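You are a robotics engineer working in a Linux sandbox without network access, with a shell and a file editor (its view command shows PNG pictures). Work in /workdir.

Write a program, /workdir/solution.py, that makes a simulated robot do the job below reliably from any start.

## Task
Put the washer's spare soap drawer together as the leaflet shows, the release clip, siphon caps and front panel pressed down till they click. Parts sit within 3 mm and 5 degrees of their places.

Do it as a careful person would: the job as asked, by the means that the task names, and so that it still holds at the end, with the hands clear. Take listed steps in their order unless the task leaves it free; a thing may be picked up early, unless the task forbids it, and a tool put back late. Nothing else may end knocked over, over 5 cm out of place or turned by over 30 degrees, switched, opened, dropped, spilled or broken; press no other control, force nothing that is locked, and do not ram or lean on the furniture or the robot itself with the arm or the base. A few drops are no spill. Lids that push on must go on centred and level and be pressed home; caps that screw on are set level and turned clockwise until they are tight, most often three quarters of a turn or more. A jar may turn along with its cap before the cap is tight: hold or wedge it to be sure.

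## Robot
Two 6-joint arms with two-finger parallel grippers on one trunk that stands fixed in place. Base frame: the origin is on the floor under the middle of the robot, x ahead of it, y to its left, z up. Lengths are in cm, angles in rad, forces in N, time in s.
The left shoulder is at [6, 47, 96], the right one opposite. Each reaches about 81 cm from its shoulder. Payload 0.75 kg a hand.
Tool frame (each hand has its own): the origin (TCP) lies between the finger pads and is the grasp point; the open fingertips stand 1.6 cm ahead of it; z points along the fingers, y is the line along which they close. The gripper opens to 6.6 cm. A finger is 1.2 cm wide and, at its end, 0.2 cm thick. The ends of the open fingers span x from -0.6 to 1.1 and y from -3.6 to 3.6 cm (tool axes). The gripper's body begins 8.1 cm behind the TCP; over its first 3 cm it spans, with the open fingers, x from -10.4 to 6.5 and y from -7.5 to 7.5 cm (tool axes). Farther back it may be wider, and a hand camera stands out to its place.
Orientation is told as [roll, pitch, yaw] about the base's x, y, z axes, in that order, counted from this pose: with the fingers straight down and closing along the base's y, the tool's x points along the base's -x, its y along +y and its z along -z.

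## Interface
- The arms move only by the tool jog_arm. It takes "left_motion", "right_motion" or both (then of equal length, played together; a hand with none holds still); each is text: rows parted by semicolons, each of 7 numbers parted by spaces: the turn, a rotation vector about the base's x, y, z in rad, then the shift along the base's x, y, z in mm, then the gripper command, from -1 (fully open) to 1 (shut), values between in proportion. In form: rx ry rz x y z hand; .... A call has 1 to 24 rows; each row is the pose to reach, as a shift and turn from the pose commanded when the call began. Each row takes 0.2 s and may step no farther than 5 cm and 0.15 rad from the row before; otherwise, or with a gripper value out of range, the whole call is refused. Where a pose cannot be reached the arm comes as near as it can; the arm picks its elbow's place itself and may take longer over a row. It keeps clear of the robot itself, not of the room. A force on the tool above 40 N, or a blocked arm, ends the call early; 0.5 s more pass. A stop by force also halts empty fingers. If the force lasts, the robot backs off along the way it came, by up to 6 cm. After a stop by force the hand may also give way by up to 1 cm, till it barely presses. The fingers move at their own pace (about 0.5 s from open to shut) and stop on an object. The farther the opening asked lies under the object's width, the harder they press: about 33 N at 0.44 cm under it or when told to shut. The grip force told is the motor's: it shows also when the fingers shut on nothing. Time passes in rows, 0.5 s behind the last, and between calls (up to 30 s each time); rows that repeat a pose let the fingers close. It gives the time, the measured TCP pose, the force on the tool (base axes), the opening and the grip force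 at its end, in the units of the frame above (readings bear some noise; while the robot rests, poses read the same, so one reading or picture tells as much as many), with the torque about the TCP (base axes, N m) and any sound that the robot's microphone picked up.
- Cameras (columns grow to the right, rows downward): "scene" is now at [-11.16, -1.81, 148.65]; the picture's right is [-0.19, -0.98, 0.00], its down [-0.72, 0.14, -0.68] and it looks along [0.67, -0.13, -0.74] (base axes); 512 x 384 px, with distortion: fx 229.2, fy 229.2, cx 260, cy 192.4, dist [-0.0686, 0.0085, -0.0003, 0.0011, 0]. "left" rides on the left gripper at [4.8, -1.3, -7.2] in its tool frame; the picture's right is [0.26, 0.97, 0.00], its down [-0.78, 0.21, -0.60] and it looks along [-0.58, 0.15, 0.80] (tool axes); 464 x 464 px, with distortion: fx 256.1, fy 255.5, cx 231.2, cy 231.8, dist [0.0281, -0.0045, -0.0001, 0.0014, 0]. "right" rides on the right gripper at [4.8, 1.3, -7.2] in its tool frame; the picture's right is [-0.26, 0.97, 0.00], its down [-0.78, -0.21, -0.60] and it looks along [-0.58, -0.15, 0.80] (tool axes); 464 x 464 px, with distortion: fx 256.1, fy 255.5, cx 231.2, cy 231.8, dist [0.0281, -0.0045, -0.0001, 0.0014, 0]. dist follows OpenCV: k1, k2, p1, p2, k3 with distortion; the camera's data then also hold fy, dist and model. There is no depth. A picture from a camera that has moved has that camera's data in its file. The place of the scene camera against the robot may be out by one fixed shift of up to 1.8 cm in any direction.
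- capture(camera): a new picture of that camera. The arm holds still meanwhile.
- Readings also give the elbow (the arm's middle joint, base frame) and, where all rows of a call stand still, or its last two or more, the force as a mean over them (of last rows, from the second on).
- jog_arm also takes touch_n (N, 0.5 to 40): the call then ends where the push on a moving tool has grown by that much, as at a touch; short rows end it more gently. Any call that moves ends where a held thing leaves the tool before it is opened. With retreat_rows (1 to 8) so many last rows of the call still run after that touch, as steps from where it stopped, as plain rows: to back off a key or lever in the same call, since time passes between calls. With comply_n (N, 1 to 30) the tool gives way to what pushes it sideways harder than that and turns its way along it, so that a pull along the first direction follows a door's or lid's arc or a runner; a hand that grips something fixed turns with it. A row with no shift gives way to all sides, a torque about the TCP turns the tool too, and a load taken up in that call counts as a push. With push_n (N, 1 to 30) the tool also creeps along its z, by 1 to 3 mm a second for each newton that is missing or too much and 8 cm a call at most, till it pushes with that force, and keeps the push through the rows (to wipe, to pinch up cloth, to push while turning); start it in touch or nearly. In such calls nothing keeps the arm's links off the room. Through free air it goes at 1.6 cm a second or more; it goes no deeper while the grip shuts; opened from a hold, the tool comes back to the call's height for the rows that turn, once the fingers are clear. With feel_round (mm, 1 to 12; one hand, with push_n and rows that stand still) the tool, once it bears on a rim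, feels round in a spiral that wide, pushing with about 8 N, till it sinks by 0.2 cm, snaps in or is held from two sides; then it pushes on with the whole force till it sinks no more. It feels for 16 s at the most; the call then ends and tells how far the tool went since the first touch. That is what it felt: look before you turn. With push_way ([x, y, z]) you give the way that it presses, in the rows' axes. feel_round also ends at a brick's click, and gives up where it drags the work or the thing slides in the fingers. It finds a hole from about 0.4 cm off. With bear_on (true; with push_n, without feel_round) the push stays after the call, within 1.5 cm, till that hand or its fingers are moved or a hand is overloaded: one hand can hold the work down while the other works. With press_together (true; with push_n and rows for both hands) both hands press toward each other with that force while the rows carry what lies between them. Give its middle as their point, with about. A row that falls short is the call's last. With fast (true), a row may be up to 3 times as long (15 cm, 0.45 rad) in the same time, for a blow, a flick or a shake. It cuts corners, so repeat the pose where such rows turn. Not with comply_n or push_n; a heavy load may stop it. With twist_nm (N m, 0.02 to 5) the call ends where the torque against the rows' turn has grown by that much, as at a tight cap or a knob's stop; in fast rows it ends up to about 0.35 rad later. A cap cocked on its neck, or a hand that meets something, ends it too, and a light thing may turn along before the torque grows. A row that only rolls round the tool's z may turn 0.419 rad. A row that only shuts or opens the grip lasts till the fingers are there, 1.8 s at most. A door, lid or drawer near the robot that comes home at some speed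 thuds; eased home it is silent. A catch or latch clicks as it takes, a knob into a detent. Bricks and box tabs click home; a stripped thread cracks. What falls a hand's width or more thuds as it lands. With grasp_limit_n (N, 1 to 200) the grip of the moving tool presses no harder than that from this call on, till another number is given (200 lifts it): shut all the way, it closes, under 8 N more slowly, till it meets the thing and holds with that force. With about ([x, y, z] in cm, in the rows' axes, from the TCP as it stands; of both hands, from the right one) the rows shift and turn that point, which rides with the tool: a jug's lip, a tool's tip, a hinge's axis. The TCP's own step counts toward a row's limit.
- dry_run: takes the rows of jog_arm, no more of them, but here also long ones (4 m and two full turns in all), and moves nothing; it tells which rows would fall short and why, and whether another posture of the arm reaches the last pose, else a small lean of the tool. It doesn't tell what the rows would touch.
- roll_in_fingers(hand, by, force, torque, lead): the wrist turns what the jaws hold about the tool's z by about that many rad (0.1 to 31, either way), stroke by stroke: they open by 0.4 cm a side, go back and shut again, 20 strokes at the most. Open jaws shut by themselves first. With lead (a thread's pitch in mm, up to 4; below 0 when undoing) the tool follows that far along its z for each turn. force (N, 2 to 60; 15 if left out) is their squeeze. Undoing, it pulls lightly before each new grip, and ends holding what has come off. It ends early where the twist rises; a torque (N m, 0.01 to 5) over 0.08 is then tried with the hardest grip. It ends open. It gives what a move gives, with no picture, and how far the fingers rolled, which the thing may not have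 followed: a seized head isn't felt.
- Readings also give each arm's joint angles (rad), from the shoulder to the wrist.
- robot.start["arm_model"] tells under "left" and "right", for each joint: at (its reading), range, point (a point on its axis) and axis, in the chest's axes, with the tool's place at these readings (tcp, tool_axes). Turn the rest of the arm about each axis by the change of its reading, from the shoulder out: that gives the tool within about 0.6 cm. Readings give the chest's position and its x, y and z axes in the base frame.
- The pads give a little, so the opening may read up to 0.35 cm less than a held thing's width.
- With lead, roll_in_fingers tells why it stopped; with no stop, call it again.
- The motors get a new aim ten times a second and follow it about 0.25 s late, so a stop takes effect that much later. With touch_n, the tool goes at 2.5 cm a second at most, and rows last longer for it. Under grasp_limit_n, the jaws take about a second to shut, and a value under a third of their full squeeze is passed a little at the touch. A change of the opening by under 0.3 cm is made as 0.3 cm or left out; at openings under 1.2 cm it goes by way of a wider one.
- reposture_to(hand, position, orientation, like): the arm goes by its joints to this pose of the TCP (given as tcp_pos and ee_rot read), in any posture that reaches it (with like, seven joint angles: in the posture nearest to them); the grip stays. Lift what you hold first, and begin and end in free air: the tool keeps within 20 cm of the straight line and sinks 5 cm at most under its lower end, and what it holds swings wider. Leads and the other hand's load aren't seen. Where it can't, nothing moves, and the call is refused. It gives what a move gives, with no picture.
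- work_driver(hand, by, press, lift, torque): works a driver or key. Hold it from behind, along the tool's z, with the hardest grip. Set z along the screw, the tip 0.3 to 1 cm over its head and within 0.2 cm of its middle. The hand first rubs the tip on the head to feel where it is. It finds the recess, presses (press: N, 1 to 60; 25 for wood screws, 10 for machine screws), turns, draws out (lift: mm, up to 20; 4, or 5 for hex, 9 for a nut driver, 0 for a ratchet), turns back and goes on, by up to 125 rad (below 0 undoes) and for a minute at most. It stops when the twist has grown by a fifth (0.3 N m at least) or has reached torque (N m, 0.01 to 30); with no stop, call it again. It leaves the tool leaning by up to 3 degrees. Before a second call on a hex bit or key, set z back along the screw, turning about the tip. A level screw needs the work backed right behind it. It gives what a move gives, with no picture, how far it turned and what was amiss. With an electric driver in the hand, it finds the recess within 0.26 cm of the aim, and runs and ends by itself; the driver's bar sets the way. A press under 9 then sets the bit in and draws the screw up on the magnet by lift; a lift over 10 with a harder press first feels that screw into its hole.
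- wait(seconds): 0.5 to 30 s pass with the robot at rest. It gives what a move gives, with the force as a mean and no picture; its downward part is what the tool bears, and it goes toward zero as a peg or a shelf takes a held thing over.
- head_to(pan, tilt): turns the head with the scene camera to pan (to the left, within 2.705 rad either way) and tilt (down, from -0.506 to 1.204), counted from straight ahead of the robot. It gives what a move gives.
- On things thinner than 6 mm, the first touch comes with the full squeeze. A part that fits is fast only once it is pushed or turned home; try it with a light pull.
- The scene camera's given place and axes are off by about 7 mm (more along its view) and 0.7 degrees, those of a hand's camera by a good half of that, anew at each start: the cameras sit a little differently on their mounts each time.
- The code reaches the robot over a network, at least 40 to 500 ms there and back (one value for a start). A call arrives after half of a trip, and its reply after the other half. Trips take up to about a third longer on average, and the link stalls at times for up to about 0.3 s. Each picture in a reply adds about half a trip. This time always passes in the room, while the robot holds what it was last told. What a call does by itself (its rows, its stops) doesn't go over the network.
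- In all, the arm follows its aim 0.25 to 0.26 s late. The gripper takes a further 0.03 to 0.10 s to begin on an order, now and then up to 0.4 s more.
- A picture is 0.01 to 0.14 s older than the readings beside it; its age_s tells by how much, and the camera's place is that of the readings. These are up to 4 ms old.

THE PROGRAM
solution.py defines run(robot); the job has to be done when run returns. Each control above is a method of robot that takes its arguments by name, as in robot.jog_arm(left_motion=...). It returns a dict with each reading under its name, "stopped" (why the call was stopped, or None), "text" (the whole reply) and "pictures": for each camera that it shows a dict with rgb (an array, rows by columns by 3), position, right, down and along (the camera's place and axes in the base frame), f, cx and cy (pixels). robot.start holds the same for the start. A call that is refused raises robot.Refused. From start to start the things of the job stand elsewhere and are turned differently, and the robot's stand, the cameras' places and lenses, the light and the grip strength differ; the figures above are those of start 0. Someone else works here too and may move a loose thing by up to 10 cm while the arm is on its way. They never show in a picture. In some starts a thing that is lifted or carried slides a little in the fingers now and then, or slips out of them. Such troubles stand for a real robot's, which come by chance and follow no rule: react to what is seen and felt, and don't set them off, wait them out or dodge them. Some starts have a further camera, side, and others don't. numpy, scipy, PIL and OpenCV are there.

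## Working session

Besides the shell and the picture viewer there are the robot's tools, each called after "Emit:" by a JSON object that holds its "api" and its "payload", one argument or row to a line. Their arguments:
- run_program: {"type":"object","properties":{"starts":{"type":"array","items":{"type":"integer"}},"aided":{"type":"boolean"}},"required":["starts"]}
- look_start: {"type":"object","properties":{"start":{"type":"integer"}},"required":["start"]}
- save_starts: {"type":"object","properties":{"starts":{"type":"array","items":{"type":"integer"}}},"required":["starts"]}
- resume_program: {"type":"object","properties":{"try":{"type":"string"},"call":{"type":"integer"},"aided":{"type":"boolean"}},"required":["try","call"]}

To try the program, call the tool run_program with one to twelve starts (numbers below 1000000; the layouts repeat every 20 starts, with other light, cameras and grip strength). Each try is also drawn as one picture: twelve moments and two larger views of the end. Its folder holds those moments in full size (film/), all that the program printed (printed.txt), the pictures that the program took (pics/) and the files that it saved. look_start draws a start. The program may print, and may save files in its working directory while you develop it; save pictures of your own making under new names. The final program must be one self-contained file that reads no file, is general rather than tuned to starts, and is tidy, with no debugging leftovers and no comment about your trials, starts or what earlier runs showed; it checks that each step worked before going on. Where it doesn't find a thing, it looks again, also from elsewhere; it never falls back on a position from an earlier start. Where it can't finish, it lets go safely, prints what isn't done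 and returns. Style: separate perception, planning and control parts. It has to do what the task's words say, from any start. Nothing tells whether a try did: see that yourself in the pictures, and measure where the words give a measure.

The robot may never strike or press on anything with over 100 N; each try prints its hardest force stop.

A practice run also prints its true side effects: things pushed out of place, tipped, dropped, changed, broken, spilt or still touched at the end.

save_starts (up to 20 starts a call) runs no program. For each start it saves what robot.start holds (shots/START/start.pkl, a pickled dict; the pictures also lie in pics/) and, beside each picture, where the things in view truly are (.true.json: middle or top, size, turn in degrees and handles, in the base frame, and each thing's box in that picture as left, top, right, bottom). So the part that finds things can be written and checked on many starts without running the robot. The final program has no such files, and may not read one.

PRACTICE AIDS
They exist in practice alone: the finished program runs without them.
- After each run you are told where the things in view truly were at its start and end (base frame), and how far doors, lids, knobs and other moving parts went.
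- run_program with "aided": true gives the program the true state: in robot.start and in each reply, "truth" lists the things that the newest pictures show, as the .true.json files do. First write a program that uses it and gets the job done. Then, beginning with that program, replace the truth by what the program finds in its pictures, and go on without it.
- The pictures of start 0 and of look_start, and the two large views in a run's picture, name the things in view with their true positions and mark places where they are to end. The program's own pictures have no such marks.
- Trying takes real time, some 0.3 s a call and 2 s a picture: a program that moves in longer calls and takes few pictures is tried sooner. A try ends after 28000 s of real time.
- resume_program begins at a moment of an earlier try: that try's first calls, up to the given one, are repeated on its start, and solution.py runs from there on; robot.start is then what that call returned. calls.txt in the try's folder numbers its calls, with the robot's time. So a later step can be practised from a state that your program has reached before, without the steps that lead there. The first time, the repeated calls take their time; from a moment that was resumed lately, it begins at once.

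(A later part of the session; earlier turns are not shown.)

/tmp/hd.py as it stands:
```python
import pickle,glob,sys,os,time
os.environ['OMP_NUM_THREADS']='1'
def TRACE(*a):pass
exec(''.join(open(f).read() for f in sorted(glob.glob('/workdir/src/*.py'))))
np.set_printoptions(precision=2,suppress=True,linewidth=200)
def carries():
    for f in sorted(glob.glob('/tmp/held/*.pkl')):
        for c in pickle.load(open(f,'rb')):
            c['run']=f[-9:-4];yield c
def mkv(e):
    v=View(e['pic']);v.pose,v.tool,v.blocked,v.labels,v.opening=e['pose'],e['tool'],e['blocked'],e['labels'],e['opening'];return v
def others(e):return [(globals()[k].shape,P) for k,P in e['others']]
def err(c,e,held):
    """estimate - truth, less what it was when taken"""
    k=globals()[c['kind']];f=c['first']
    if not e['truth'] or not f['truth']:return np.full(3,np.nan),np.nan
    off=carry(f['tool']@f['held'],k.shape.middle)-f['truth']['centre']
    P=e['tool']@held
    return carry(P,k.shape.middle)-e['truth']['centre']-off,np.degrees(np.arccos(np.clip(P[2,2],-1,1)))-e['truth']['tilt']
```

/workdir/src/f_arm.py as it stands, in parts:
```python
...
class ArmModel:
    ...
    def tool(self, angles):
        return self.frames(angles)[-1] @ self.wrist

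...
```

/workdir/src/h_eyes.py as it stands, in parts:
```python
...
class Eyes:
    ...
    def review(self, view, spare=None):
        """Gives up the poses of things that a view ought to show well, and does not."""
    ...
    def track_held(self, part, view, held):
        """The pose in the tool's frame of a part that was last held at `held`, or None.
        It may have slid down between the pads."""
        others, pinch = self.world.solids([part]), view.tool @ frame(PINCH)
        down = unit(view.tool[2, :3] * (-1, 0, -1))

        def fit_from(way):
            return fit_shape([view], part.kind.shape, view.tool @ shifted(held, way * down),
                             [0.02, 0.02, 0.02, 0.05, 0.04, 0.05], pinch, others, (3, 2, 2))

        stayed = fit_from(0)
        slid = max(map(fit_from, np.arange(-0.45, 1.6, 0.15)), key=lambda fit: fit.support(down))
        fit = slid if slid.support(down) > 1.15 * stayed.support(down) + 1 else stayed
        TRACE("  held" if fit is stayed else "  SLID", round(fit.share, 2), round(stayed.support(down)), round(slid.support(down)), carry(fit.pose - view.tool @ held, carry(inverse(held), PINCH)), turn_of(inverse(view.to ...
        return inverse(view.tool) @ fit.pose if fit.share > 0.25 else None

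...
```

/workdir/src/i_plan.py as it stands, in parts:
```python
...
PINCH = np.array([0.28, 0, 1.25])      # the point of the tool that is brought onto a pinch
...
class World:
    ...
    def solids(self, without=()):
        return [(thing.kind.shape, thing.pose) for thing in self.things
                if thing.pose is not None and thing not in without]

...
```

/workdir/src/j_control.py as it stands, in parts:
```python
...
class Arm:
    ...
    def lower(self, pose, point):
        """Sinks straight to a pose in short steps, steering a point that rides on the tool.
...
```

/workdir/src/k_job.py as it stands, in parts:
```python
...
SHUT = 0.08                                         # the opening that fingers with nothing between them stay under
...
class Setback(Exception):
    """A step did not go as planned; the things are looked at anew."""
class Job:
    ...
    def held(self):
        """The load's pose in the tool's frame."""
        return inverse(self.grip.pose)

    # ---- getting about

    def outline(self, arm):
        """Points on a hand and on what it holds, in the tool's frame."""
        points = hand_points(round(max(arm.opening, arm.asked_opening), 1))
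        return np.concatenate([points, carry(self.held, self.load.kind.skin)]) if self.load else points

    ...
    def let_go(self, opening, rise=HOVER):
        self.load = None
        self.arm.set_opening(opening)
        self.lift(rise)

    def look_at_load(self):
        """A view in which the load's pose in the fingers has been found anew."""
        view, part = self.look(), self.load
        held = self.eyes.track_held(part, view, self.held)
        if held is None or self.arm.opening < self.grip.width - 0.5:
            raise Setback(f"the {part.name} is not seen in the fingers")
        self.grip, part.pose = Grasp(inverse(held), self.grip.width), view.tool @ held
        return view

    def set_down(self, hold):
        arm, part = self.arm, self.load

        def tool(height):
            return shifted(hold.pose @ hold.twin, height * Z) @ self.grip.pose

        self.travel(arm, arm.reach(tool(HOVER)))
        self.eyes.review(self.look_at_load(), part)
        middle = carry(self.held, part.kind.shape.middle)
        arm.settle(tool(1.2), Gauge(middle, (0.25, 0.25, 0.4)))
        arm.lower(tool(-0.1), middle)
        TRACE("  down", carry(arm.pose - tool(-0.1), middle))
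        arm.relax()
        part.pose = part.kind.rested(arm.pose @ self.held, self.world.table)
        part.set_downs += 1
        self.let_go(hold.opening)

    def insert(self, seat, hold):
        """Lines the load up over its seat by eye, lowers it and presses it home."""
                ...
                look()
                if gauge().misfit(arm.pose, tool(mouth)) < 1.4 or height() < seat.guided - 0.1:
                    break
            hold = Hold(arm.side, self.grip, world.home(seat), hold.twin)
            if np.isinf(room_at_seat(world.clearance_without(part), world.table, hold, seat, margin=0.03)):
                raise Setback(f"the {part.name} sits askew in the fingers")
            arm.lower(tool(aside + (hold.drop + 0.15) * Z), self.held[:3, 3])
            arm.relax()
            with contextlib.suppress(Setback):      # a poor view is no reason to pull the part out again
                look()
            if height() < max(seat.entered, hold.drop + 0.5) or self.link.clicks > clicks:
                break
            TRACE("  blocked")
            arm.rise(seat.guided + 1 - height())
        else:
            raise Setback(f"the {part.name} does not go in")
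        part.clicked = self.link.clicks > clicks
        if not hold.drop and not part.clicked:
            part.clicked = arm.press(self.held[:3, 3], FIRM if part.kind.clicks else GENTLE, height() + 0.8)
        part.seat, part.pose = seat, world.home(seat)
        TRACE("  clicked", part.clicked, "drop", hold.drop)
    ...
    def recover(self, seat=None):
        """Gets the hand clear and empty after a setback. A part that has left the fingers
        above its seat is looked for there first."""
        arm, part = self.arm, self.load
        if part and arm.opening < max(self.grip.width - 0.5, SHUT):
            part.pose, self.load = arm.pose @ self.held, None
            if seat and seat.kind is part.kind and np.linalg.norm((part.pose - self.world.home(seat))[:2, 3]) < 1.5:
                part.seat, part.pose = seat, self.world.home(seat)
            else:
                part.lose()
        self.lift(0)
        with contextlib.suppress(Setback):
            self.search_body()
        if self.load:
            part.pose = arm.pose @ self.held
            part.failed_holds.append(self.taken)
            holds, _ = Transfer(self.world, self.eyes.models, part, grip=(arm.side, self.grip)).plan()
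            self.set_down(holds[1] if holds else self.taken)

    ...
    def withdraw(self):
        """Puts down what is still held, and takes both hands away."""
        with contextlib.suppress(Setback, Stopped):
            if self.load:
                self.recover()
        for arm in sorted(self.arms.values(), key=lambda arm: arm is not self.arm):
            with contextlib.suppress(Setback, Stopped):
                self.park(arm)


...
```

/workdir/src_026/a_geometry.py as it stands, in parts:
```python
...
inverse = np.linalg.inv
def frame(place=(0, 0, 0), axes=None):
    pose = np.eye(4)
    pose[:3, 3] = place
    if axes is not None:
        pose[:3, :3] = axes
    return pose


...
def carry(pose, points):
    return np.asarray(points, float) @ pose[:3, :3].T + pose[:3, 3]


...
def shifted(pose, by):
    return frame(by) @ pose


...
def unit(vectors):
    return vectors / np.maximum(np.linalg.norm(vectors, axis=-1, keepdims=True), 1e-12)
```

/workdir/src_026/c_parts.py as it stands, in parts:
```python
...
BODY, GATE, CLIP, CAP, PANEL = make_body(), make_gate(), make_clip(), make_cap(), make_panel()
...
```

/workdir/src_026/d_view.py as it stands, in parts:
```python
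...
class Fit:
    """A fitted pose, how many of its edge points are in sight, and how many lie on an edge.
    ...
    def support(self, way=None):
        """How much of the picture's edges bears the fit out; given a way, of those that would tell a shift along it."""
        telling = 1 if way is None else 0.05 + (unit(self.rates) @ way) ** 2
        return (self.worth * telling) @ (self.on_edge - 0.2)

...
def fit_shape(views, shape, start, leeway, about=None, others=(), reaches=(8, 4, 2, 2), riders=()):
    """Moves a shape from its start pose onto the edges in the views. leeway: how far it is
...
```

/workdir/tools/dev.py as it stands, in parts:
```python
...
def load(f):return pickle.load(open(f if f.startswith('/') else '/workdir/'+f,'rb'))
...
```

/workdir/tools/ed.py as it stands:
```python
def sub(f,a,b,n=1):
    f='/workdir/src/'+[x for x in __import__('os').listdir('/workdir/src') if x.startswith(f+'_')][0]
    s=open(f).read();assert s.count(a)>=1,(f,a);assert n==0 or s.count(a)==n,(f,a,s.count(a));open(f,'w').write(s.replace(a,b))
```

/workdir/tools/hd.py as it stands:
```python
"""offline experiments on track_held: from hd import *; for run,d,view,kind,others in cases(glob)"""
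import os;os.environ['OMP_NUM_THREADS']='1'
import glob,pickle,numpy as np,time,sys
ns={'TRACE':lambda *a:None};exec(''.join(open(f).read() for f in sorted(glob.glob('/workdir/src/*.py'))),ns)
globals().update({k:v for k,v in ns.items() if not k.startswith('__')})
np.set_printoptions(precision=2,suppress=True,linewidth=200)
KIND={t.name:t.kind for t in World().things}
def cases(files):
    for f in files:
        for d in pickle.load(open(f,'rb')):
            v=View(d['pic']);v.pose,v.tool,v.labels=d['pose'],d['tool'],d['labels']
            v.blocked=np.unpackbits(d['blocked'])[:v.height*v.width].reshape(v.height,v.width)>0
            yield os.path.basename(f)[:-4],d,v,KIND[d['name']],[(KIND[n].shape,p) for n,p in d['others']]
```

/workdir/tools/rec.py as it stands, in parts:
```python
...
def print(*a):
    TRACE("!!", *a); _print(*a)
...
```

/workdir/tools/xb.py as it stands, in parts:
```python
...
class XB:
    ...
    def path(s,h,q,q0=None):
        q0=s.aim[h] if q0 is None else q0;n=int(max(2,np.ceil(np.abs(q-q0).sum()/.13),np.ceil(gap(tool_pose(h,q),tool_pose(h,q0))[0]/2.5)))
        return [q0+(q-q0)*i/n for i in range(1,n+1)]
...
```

```bash
cd /workdir; cat > /tmp/u14.py <<'E'
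import sys;sys.path.insert(0,'/workdir/tools')
from hd import *
R=pickle.load(open('/tmp/u12_0.pkl','rb'))+pickle.load(open('/tmp/u12_1.pkl','rb'))
sel={}
for run,i,name,T,body,old,F in R:
    line=F[np.abs(F[:,1])<1e-6]
    stay=line[np.argmin(np.abs(line[:,0]))];sl=line[np.argmax(line[:,6])]
    one=sl if sl[6]>1.15*stay[6]+1 else stay
    b=F[np.argmax(F[:,5])]
    if np.linalg.norm(b[10:13]-one[10:13])>0.1 and b[5]>1.05*one[5] and T: sel[run,i]=(one,b)
out=[]
for f in sorted(glob.glob('/tmp/hd/*.pkl'))[int(sys.argv[1])::2]:
    run=os.path.basename(f)[:-4]
    if not any(k[0]==run for k in sel):continue
    log=pickle.load(open(f'/workdir/runs/{run}/rec.pkl','rb'))
    for run,d,view,kind,others in cases([f]):
        if (run,d['i']) not in sel:continue
        one,b=sel[run,d['i']]
        tb=[t for t in log[d['i']][2].get('truth') or [] if 'body' in t['name'] or t['name']=='soap drawer']
        if not tb:print('no body',[t['name'] for t in log[d['i']][2].get('truth') or []]);continue
        hide=others[1:]+[(kind.shape,view.tool@d['held'])]
        fb=max([fit_shape([view],BODY.shape,others[0][1],[0.004,0.004,0.04,0.5,0.5,0.08],None,hide,r) for r in ((4,2,2),(14,8,4,2,2))],key=lambda f:f.count)
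        off=carry(fb.pose,BODY.shape.middle)-np.array(tb[0]['centre'])
        t=np.array(d['truth']['centre'])+off
        out.append((run,d['i'],d['name'],one,b,one[10:13]-t,b[10:13]-t,fb.shown,fb.share))
pickle.dump(out,open(f'/tmp/u14_{sys.argv[1]}.pkl','wb'))
E
(python3 /tmp/u14.py 0 & python3 /tmp/u14.py 1; wait) 2>&1 | sort | uniq -c | head
cat > /tmp/u15.py <<'E'
import pickle,numpy as np
np.set_printoptions(precision=2,suppress=True,linewidth=200)
R=sorted(pickle.load(open('/tmp/u14_0.pkl','rb'))+pickle.load(open('/tmp/u14_1.pkl','rb')),key=lambda r:-r[4][5]/r[3][5])
for run,i,name,one,b,e1,e2,sh,share in R:
    if sh>150 and (b[5]/one[5]>1.15 or b[7]/one[7]>1.5) and run!='029_start199':
        print(run[-3:],i,name[:6],'tot %.2f side %.2f share %.2f>%.2f'%(b[5]/one[5],b[7]/one[7],one[4],b[4]),b[2:4],e1,e2,'%.2f %.2f'%(np.linalg.norm(e1[:2]),np.linalg.norm(e2[:2])))
E
python3 /tmp/u15.py
```

```text
170 262 soften tot 1.85 side 3.17 share 0.43>0.86 [ 0.03 -0.12] [-0.03  0.04 -0.01] [ 0.14 -0.15 -0.07] 0.05 0.20
170 269 soften tot 1.81 side 3.14 share 0.44>0.87 [ 0.01 -0.14] [ 0.03 -0.03 -0.02] [ 0.17 -0.2  -0.05] 0.04 0.27
170 254 soften tot 1.38 side 1.76 share 0.59>0.85 [ 0.11 -0.19] [ 0.01 -0.05  0.03] [ 0.18 -0.24 -0.1 ] 0.05 0.30
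167 360 front  tot 1.38 side 0.22 share 0.50>0.66 [0.29 0.11] [ 0.07 -0.1  -0.11] [ 0.04  0.04 -0.42] 0.12 0.06
200 122 releas tot 1.37 side 1.80 share 0.62>0.72 [-0.06 -0.26] [-0.14 -0.14  0.04] [ 0.01 -0.13  0.08] 0.19 0.13
173 362 siphon tot 1.36 side 1.11 share 0.51>0.59 [-0.09  0.22] [ 0.03  0.1  -0.12] [-0.09 -0.06 -0.01] 0.10 0.10
189 212 siphon tot 1.36 side 1.26 share 0.53>0.54 [-0.08  0.17] [ 0.05  0.07 -0.17] [-0.1   0.08 -0.09] 0.08 0.12
193 169 releas tot 1.34 side 1.46 share 0.48>0.50 [-0.13 -0.05] [-0.05  0.03  0.14] [-0.13  0.03  0.27] 0.06 0.14
191 103 deterg tot 1.33 side 1.18 share 0.66>0.72 [-0.03  0.14] [ 0.1   0.13 -0.02] [-0.01  0.13 -0.01] 0.16 0.13
191 320 front  tot 1.33 side 1.34 share 0.67>0.76 [-0.29  0.31] [-0.14  0.09 -0.08] [0.18 0.14 0.21] 0.17 0.23
191 334 front  tot 1.31 side 1.25 share 0.68>0.77 [-0.26  0.31] [-0.47 -0.03 -0.08] [-0.15  0.02  0.18] 0.47 0.15
192 233 siphon tot 1.29 side 1.19 share 0.57>0.60 [ 0.08 -0.17] [-0.02 -0.17 -0.05] [ 0.04 -0.29 -0.14] 0.17 0.30
200 75 deterg tot 1.28 side 1.00 share 0.58>0.63 [-0.25  0.08] [ 0.08 -0.11 -0.06] [ 0.03 -0.05  0.2 ] 0.14 0.06
198 135 releas tot 1.26 side 1.21 share 0.45>0.53 [ 0.31 -0.02] [-0.05 -0.12  0.29] [-0.07 -0.11  0.14] 0.13 0.13
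200 225 siphon tot 1.23 side 1.21 share 0.77>0.81 [0.16 0.01] [ 0.01  0.09 -0.09] [ 0.    0.09 -0.23] 0.09 0.09
167 367 front  tot 1.22 side 0.67 share 0.53>0.66 [0.27 0.1 ] [ 0.09 -0.12 -0.02] [ 0.07 -0.02 -0.32] 0.15 0.08
200 367 front  tot 1.22 side 2.99 share 0.52>0.64 [0.11 0.33] [-0.05  0.55 -0.16] [-0.04  0.19 -0.24] 0.55 0.20
160 75 deterg tot 1.21 side 1.06 share 0.63>0.68 [-0.14  0.05] [ 0.05 -0.04 -0.09] [0.02 0.02 0.03] 0.06 0.03
160 223 siphon tot 1.20 side 1.17 share 0.81>0.85 [ 0.28 -0.  ] [-0.06 -0.02 -0.03] [-0.08 -0.01 -0.25] 0.06 0.08
191 83 deterg tot 1.20 side 1.24 share 0.62>0.72 [-0.12  0.33] [0.05 0.04 0.01] [-0.1   0.04  0.04] 0.06 0.11
186 365 front  tot 1.20 side 1.24 share 0.80>0.92 [-0.17  0.01] [ 0.06 -0.33 -0.19] [ 0.1  -0.36 -0.01] 0.34 0.37
181 388 siphon tot 1.19 side 1.09 share 0.66>0.70 [-0.08  0.21] [-0.2  -0.06  0.15] [-0.13 -0.23  0.22] 0.21 0.26
200 227 siphon tot 1.18 side 1.14 share 0.83>0.84 [ 0.27 -0.03] [-0.01  0.12 -0.15] [-0.04  0.12 -0.39] 0.12 0.13
188 266 bleach tot 1.17 side 1.81 share 0.45>0.63 [-0.2   0.04] [-0.07  0.09 -0.  ] [-0.07  0.12  0.17] 0.12 0.13
167 250 siphon tot 1.17 side 1.06 share 0.51>0.58 [-0.2  0.2] [ 0.17  0.09 -0.15] [0.05 0.01 0.02] 0.19 0.06
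185 240 siphon tot 1.17 side 1.25 share 0.65>0.74 [-0.3   0.09] [-0.1   0.   -0.29] [-0.05 -0.03 -0.02] 0.10 0.05
174 122 releas tot 1.17 side 1.32 share 0.50>0.53 [-0.12  0.28] [-0.09 -0.02  0.08] [-0.16 -0.23  0.18] 0.09 0.28
180 242 siphon tot 1.16 side 1.22 share 0.77>0.81 [0.27 0.02] [ 0.03  0.05 -0.11] [ 0.01  0.06 -0.33] 0.06 0.06
174 258 siphon tot 1.16 side 1.09 share 0.57>0.61 [-0.31  0.12] [-0.14  0.12 -0.25] [-0.05  0.05  0.04] 0.18 0.07
160 228 siphon tot 1.16 side 1.13 share 0.79>0.78 [ 0.27 -0.03] [-0.07  0.04 -0.11] [-0.1   0.04 -0.36] 0.08 0.11
201 220 bleach tot 1.15 side 2.05 share 0.49>0.61 [ 0.19 -0.27] [ 0.1  -0.01  0.01] [ 0.37  0.04 -0.19] 0.10 0.37
191 224 bleach tot 1.15 side 2.20 share 0.52>0.70 [-0.02 -0.07] [-0.   -0.05 -0.02] [ 0.12 -0.05 -0.01] 0.05 0.13
188 268 bleach tot 1.15 side 1.79 share 0.49>0.67 [-0.19  0.03] [-0.09  0.05  0.02] [-0.09  0.07  0.2 ] 0.10 0.11
200 386 front  tot 1.10 side 3.03 share 0.54>0.65 [-0.03  0.4 ] [-0.05  0.58 -0.29] [-0.04  0.16 -0.25] 0.58 0.16
190 377 front  tot 1.09 side 2.16 share 0.54>0.60 [-0.11  0.12] [ 0.15 -0.33 -0.23] [ 0.11 -0.19 -0.1 ] 0.36 0.22
190 383 front  tot 1.08 side 1.57 share 0.50>0.50 [ 0.02 -0.22] [ 0.05 -0.33 -0.35] [ 0.14 -0.52 -0.35] 0.33 0.54
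187 60 deterg tot 1.08 side 1.55 share 0.67>0.70 [-0.22  0.08] [0.02 0.09 0.06] [-0.01  0.12  0.27] 0.09 0.12
178 178 bleach tot 1.06 side 1.54 share 0.51>0.64 [-0.14  0.01] [0.06 0.   0.02] [0.11 0.04 0.1 ] 0.06 0.12
190 363 front  tot 1.06 side 1.82 share 0.53>0.55 [0.01 0.11] [ 0.05 -0.24 -0.2 ] [ 0.01 -0.15 -0.19] 0.25 0.15
190 365 front  tot 1.05 side 1.56 share 0.52>0.52 [ 0.03 -0.27] [ 0.09 -0.3  -0.21] [ 0.17 -0.5  -0.23] 0.32 0.53
```

```bash
cd /workdir; cp -r src src_029; cat > /tmp/e1.py <<'E'
import sys;sys.path.insert(0,'/workdir/tools')
from ed import sub
sub('h','''        It may have slid down between the pads."""
        others, pinch = self.world.solids([part]), view.tool @ frame(PINCH)
        down = unit(view.tool[2, :3] * (-1, 0, -1))

        def fit_from(way):
            return fit_shape([view], part.kind.shape, view.tool @ shifted(held, way * down),
                             [0.02, 0.02, 0.02, 0.05, 0.04, 0.05], pinch, others, (3, 2, 2))

        stayed = fit_from(0)
        slid = max(map(fit_from, np.arange(-0.45, 1.6, 0.15)), key=lambda fit: fit.support(down))
        fit = slid if slid.support(down) > 1.15 * stayed.support(down) + 1 else stayed
''','''        It may have slid between the pads: downward, or if that fits badly, any other way."""
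        others, pinch = self.world.solids([part]), view.tool @ frame(PINCH)
        down = unit(view.tool[2, :3] * (-1, 0, -1))
        drops = np.outer(np.arange(-0.45, 1.6, 0.15), down)
        asides = np.outer(np.arange(-0.9, 1, 0.15), np.cross(Y, down))

        def fit_from(shift):
            return fit_shape([view], part.kind.shape, view.tool @ shifted(held, shift),
                             [0.02, 0.02, 0.02, 0.05, 0.04, 0.05], pinch, others, (3, 2, 2))

        stayed = fit_from(np.zeros(3))
        slid = max(map(fit_from, drops), key=lambda fit: fit.support(down))
        fit = slid if slid.support(down) > 1.15 * stayed.support(down) + 1 else stayed
        if fit.share < 0.4:
            strayed = max((fit_from(drop + aside) for drop in drops for aside in asides), key=Fit.support)
            TRACE("  STRAY", round(fit.share, 2), round(strayed.share, 2), round(fit.support()), round(strayed.support()))
            fit = strayed if strayed.support() > 1.5 * fit.support() else fit
''')
sub('k','''        return inverse(self.grip.pose)

''','''        return inverse(self.grip.pose)

    @property
    def slipped(self):
        """Whether the load has left the fingers."""
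        return self.arm.opening < max(self.grip.width - 0.5, SHUT)

''')
sub('k','''        held = self.eyes.track_held(part, view, self.held)
        if held is None or self.arm.opening < self.grip.width - 0.5:
''','''        held = None if self.slipped else self.eyes.track_held(part, view, self.held)
        if held is None:
''')
sub('k','''    def set_down(self, hold):
        arm, part = self.arm, self.load
''','''    def set_down(self, hold):
        """Sets the load on the table: by feel alone, if it is not made out in the fingers."""
        arm, part = self.arm, self.load
''')
sub('k','''        self.eyes.review(self.look_at_load(), part)
        middle''','''        with contextlib.suppress(Setback):
            self.eyes.review(self.look_at_load(), part)
        if self.slipped:
            raise Setback(f"the {part.name} has slipped out of the fingers")
        middle''')
sub('k','''        if part and arm.opening < max(self.grip.width - 0.5, SHUT):
''','''        if part and self.slipped:
''')
sub('k','''        """Puts down what is still held, and takes both hands away."""
        with contextlib.suppress(Setback, Stopped):
            if self.load:
                self.recover()
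''','''        """Puts down what is still held, if need be straight below, and takes both hands away."""
        with contextlib.suppress(Setback, Stopped):
            if self.load:
                self.recover()
        with contextlib.suppress(Stopped):
            if self.load:
                height = (self.arm.pose @ self.held)[2, 3] - self.world.table
                self.arm.lower(shifted(self.arm.pose, -height * Z), PINCH)
                self.let_go(self.grip.loose)
''')
E
python3 /tmp/e1.py; cat src/c_parts.py
```

```text
# ======================================================================================
# The kit. Each part's frame stands on its underside; x is to the drawer's right, y to its rear
# ======================================================================================

QUARTER = np.pi / 2
BOTH = (-1, 1)


class Kind:
    """A sort of part.
    twins: how many even turns about z leave it the same;
    rests: the turns that lay it on each face it can rest on, upright first;
    pinches: where the fingers may take it, as (point, closing axis, width, cost);
    presses: where it may be pressed home from above;
    core: what it rests on, if not its whole shape;
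    telling: the side from which its edges tell most, if there is one."""

    def __init__(self, colour, shape, twins, rests, pinches, presses=(), clicks=False, core=None, telling=0 * X):
        self.colour, self.shape, self.pinches, self.clicks = colour, shape, pinches, clicks
        self.presses, self.core, self.telling = np.array(presses, float), (core or shape).points, telling
        self.twins = np.array([turn(Z * 2 * np.pi * k / twins) for k in range(twins)])
        self.rests = [self.laid(turn(rest)) for rest in rests]
        self.skin = box_skin(shape.span, 0.8)
        self.ends = np.outer(BOTH, 0.6 * max(np.diag(shape.span[:, 1])[:2], key=sum))

    def laid(self, pose):
        """The part turned like this, resting on z = 0 with its middle above the origin."""
        x, y, _ = carry(pose, self.shape.middle)
        return shifted(pose, (-x, -y, -carry(pose, self.core)[:, 2].min()))

    def rested(self, pose, table):
        """The pose in which the part comes to rest when it is let go just above the table."""
        ups = [twin[:3, :3] @ rest[2, :3] for rest in self.rests for twin in self.twins]
        up = pose[:3, :3] @ max(ups, key=lambda up: up @ pose[2, :3])
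        level = turn(unit(np.cross(up, Z)) * np.arccos(min(1, up[2]))) @ pose
        return shifted(self.laid(level), (*carry(pose, self.shape.middle)[:2], table))

    def stands_round(self, pose):
        """Whether turning the part on the spot makes no difference."""
        return len(self.twins) > 2 and abs(pose[2, 2]) > 0.9

    def look_alikes(self, pose):
        """The other resting poses in which the part takes up about the same room."""
        about = turn(Z * heading(max(pose[:3, :2].T, key=lambda axis: -abs(axis[2]))))
        about[:3, 3] = (*carry(pose, self.shape.middle)[:2], carry(pose, self.core)[:, 2].min())
        size = np.ptp(carry(inverse(about) @ pose, self.shape.points), axis=0)
        found = [pose]
        for rest, quarters in itertools.product(self.rests, range(4)):
            laid = turn(Z * quarters * QUARTER) @ rest
            if np.abs(np.ptp(carry(laid, self.shape.points), axis=0) - size).max() < 0.7 and not any(
                    self.gap(about @ laid, other)[1] < 0.5 for other in found):
                found.append(about @ laid)
        return found[1:]

    def gap(self, a, b):
        """How far the part's middle is shifted and the part is turned between two poses."""
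        angle = min(gap(a @ twin, b)[1] for twin in self.twins)
        if len(self.twins) > 2:
            angle = np.arccos(np.clip(a[:3, 2] @ b[:3, 2], -1, 1))
        return np.linalg.norm(carry(a - b, self.shape.middle)), angle


def rectangle(x, y, z):
    corners = [(x, y, z), (-x, y, z), (-x, -y, z), (x, -y, z)]
    return list(zip(corners, corners[1:] + corners[:1]))


def make_body():
    lanes = ((-8.5, -8.2), (-1.2, -0.9), (3.5, 3.8), (8.2, 8.5))
    boxes = [(-8.5, 8.5, -9.65, -9.35, 0, 4.8), (-8.5, 8.5, -9.35, 10.35, 0, 0.4), (-8.2, -1.2, 10.05, 10.35, 0, 1.22),
             (-0.9, 3.5, -0.23, 0.07, 0, 3.6), (3.8, 8.2, -2.63, -2.33, 0, 3.6),
             (0.1, 2.5, 4.75, 7.95, 0, 2.6), (0.91, 1.69, 5.45, 7.25, 2.6, 3.4)]
    boxes += [(*lane, -9.35, 10.35, 0, 3.58) for lane in lanes]
    boxes += [(x, x + 0.4, y, y + 0.3, 0, 3.5) for x in (-8.2, -1.6) for y in (2.2, 4.2)]
    boxes += [(x, x + 4.4, y, y + 0.42, 0, 1.0) for x, y in ((-0.9, -8.45), (3.8, -8.45), (-0.9, -1.24), (3.8, -3.64))]
    for x in (-5.5, 5.5):
        boxes += [(x - 0.62, x + 0.62, -10.35, -10.05, 0, 4.05), (x - 0.42, x + 0.42, -10.35, -10.17, 4.05, 4.7),
                  (x - 0.18, x + 0.18, -10.05, -9.65, 0, 4.1)]
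    marks = [((x, -5.65, 0.4), (x, -4.05, 0.4)) for x in (-5.245, -4.9, -4.56, -4.215)]
    shape = Shape(boxes, rings=[(1.3, -2.43, 0.48, 0.4), (6.0, -4.83, 0.48, 0.4)], lines=marks, pale_tops=True)
    pinches = [((np.mean(lane), y, 2.7), X, 0.3, 0.1 * np.hypot(np.mean(lane), y))
               for lane in lanes for y in (-6.5, -3.5, 0.8, 8.5)]
    pinches += [((x, -9.5, 4.0), Y, 0.3, 1.0) for x in (-3, 1.3)]
    return Kind("pale", shape, 1, [0 * X], pinches)


def make_gate():
    boxes = [(-3.13, 3.13, -0.15, 0.15, 0, 4.15), (-1.57, 1.57, -0.69, 0.69, 4.2, 5.5)]
    boxes += [(side * 3.13, side * 3.45, -0.79, 0.79, 0, 4.15) for side in BOTH]
    pinches = [((0, 0, 4.3), Y, 1.4, 0), ((0, 0, 4.85), Y, 1.4, 0.6), ((0, 0, 4.85), X, 3.2, 0.8)]
    pinches += [((0, side * 0.3, 4.85), X, 3.2, 1.8) for side in BOTH]
    pinches += [((x, 0, z), Y, 0.3, 2.0) for x, z in ((0, 0.9), (-2.0, 2.0), (2.0, 2.0))]
    rests = [0 * X, QUARTER * X, QUARTER * Y, np.pi * X]
    return Kind("orange", Shape(boxes, step=0.15), 2, rests, pinches, [(0, 0, 5.6)])


def make_clip():
    pinches = [((0, 0, z), axis, width, cost + extra) for z, cost in ((1.15, 0), (1.45, 0.3), (1.9, 1.1))
               for axis, width, extra in ((X, 2.4, 0), (Y, 3.2, 0.2))] + [((0, 0, 1.1), Z, 2.2, 0.7)]
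    pinches += [((0, 0, 0.8), X, 2.4, 2.0), ((0, 0, 0.8), Y, 3.2, 2.0)]
    ribs = [((-0.8, y + side * 0.08, 2.22), (0.8, y + side * 0.08, 2.22))
            for y in (-0.9, -0.3, 0.3, 0.9) for side in BOTH]
    socket, seam = rectangle(0.45, 0.95, 0), rectangle(1.18, 1.58, 1.03)
    shape = Shape([(-1.18, 1.18, -1.58, 1.58, 0, 2.2)], lines=ribs + socket + seam, step=0.1)
    return Kind("red", shape, 2, [0 * X, QUARTER * X, QUARTER * Y, np.pi * X], pinches, [(0, 0, 2.2)], clicks=True)


def make_insert(colour, half, tube):
    boxes = [(-2.15, 2.15, -half, half, 0, 0.3)]
    boxes += [(side * 1.84, side * 2.15, -half, half, 0, 3.8) for side in BOTH]
    boxes += [(-1.84, 1.84, side * (half - 0.31), side * half, 0, 3.8) for side in BOTH]
    shape = Shape(boxes, [(0, tube, 0.42, 0.1, 3.2)], [(0, tube, 0.2, 3.2)], step=0.15)
    pinches = [((0, y, z), X, 4.3, cost + 0.1 * abs(y))
               for y in (0, 2 - half, half - 2) for z, cost in ((2.6, 0), (3.1, 0.4))]
    pinches += [((0, side * (half - 0.15), 3.0), Y, 0.3, 0.8) for side in BOTH]
    pinches += [((0, 0, 1.9), X, 4.3, 0.5)] + [((side * 1.5, 0, 1.9), Z, 3.8, 1.0) for side in BOTH]
    rests = [0 * X, np.pi * X] + [side * QUARTER * axis for side in BOTH for axis in (X, Y)]
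    presses = [(0, side * (half - 0.15), 3.8) for side in BOTH] + [(side * 2.0, 0, 3.8) for side in BOTH]
    return Kind(colour, shape, 1, rests, pinches, presses)


def make_cap():
    tube, collar = (0, 0, 0.91, 0, 4.8), (0, 0, 1.15, 2.04, 2.2)
    shape = Shape(rods=[tube, collar], rings=[(0, 0, 0.58, 0)], step=0.12)
    pinches = [((0, 0, z), X, 1.8, cost) for z, cost in ((3.5, 0), (3.1, 0.1), (3.9, 0.3), (0.9, 2.0))]
    return Kind("pale", shape, 24, [0 * X, QUARTER * X, np.pi * X], pinches, [(0, 0, 4.8)],
                clicks=True, core=Shape(rods=[tube]))


def make_panel():
    boxes = [(-9.45, 9.45, -0.87, 0.5, 0, 7.15), (-5.5, 5.5, -1.2, -0.87, 1.6, 3.2)]
    for x, side in itertools.product((-5.5, 5.5), BOTH):
        boxes += [(x + side * 0.23, x + side * 0.97, 0.93, 1.2, 0, 4.55),
                  (x + side * 0.69, x + side * 0.97, 0.5, 0.93, 0, 4.55)]
    pinches = [((x, -0.19, z), Y, 1.4, cost + 0.15 * abs(x)) for x in (0, -3, 3) for z, cost in ((5.6, 0), (6.2, 0.4))]
    pinches += [((x, 1.32, 3.3), X, 1.95, 1.0) for x in (-5.5, 5.5)]
    return Kind("pale", Shape(boxes), 1, [0 * X, np.radians(95) * X], pinches,
                [(x, -0.19, 7.15) for x in (0, -5.5, 5.5)], clicks=True, telling=Y)


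BODY, GATE, CLIP, CAP, PANEL = make_body(), make_gate(), make_clip(), make_cap(), make_panel()
SOFTENER, BLEACH = make_insert("blue", 4.5, 2.35), make_insert("green", 3.3, 1.16)


class Seat:
    """A part's place in the body. guided and entered: how far above it the part first meets
    its guides, and is surely in all of them; aside and play: where the middle of their mouth
    lies, and by how much it may be missed."""

    def __init__(self, name, kind, place, guided, entered, aside=0 * X, play=(0.07, 0.07, 0.3)):
        self.name, self.kind, self.pose = name, kind, frame(place)
        self.guided, self.entered, self.aside, self.play = guided, entered, aside, play


# The leaflet's steps, in its order.
SEATS = [Seat("detergent gate", GATE, (-4.7, 3.35, 0.4), 3.2, 2.3),
         Seat("release clip", CLIP, (1.3, 6.35, 2.6), 0.9, 0.6),
         Seat("softener insert", SOFTENER, (1.3, -4.8, 1.0), 3.8, 2.2),
         Seat("bleach insert", BLEACH, (6.0, -6.0, 1.0), 3.8, 2.2),
         Seat("softener's siphon cap", CAP, (1.3, -2.45, 1.6), 2.6, 1.7),
         Seat("bleach's siphon cap", CAP, (6.0, -4.84, 1.6), 2.6, 1.7),
         Seat("front panel", PANEL, (0, -10.9, 0), 4.8, 3.4, aside=-0.08 * Y, play=(0.15, 0.055, 0.3))]
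```

```bash
cd /workdir; cat > /tmp/u16.py <<'E'
import sys;sys.path.insert(0,'/workdir/tools')
from hd import *
class W:
    def solids(s,_):return s.o
class P:pass
e=Eyes(None,None,W())
n=0;lo=[]
for run,d,view,kind,others in cases(sorted(glob.glob('/tmp/hd/029*.pkl'))[int(sys.argv[1])::2]):
    e.world.o=others;p=P();p.kind=kind;t=time.time()
    out=e.track_held(p,view,d['held']);n+=1
    if (out is None)!=(d['out'] is None) or (out is not None and np.abs(out-d['out']).max()>1e-4):
        print(run,d['i'],d['name'],None if out is None else (out-d['held'])[:3,3],'%.1fs'%(time.time()-t))
print(n)
E
(python3 /tmp/u16.py 0 & python3 /tmp/u16.py 1; wait) 2>&1 | tail -20; sh tools/mk.sh; cat tools/mk.sh; cat tools/rec.py
```

```text
154
029_start199 125 release clip [ 0.21 -0.01  0.4 ] 2.0s
029_start199 127 release clip [ 0.17 -0.    0.43] 2.0s
029_start199 129 release clip [0.17 0.   0.43] 2.0s
029_start199 131 release clip [ 0.17 -0.    0.43] 2.0s
029_start199 133 release clip [ 0.17 -0.    0.44] 2.0s
029_start199 135 release clip [0.18 0.01 0.43] 1.9s
029_start199 137 release clip [0.17 0.   0.43] 2.0s
029_start199 139 release clip [0.18 0.   0.43] 2.0s
029_start199 141 release clip [0.17 0.   0.43] 2.0s
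029_start199 143 release clip [0.17 0.   0.43] 1.9s
029_start199 145 release clip [0.18 0.   0.43] 2.0s
029_start199 147 release clip [0.18 0.   0.43] 2.0s
148
cd /workdir; cat src/*.py "$@" tools/rec.py > solution.py; python3 -c "import ast;ast.parse(open('solution.py').read())"


# ---- development only: records every call and reply
import pickle as _pickle, time as _time, traceback as _tb
np.set_printoptions(precision=2, suppress=True, linewidth=200)
class _Rec:
    def __init__(s, robot):
        s._r = robot; s.start = robot.start; s.Refused = robot.Refused; s.log = [("start", {}, robot.start)]
    def __getattr__(s, name):
        def call(**k):
            try:
                o = getattr(s._r, name)(**k)
            except s.Refused as e:
                s.log.append((name, k, str(e))); raise
            s.log.append((name, k, o))
            if o.get("heard") or o.get("stopped") or "out of reach" in o["text"]: TRACE("#", len(s.log) - 1, name, o.get("heard"), o.get("stopped"), "out of reach" in o["text"])
            if name == "capture": TRACE("#", len(s.log) - 1, "pic")
            return o
        return call
_run = run
def run(robot):
    r = _Rec(robot); t = _time.process_time()
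    try:
        _run(r)
    except Exception:
        print(_tb.format_exc()[-1500:])
    finally:
        _pickle.dump(r.log, open("rec.pkl", "wb"))
        print("calls", len(r.log), "pics", sum(n == "capture" for n, _, _ in r.log), "cpu %.0f" % (_time.process_time() - t))
_lines = []
def TRACE(*a):
    _lines.append(" ".join(str(x) for x in a))
def SAY(*a):
    TRACE(*a)
_print = print
def print(*a):
    TRACE("!!", *a); _print(*a)
_run2 = run
def run(robot):
    try:
        _run2(robot)
    finally:
        open("trace.txt", "w").write("\n".join(_lines))
```

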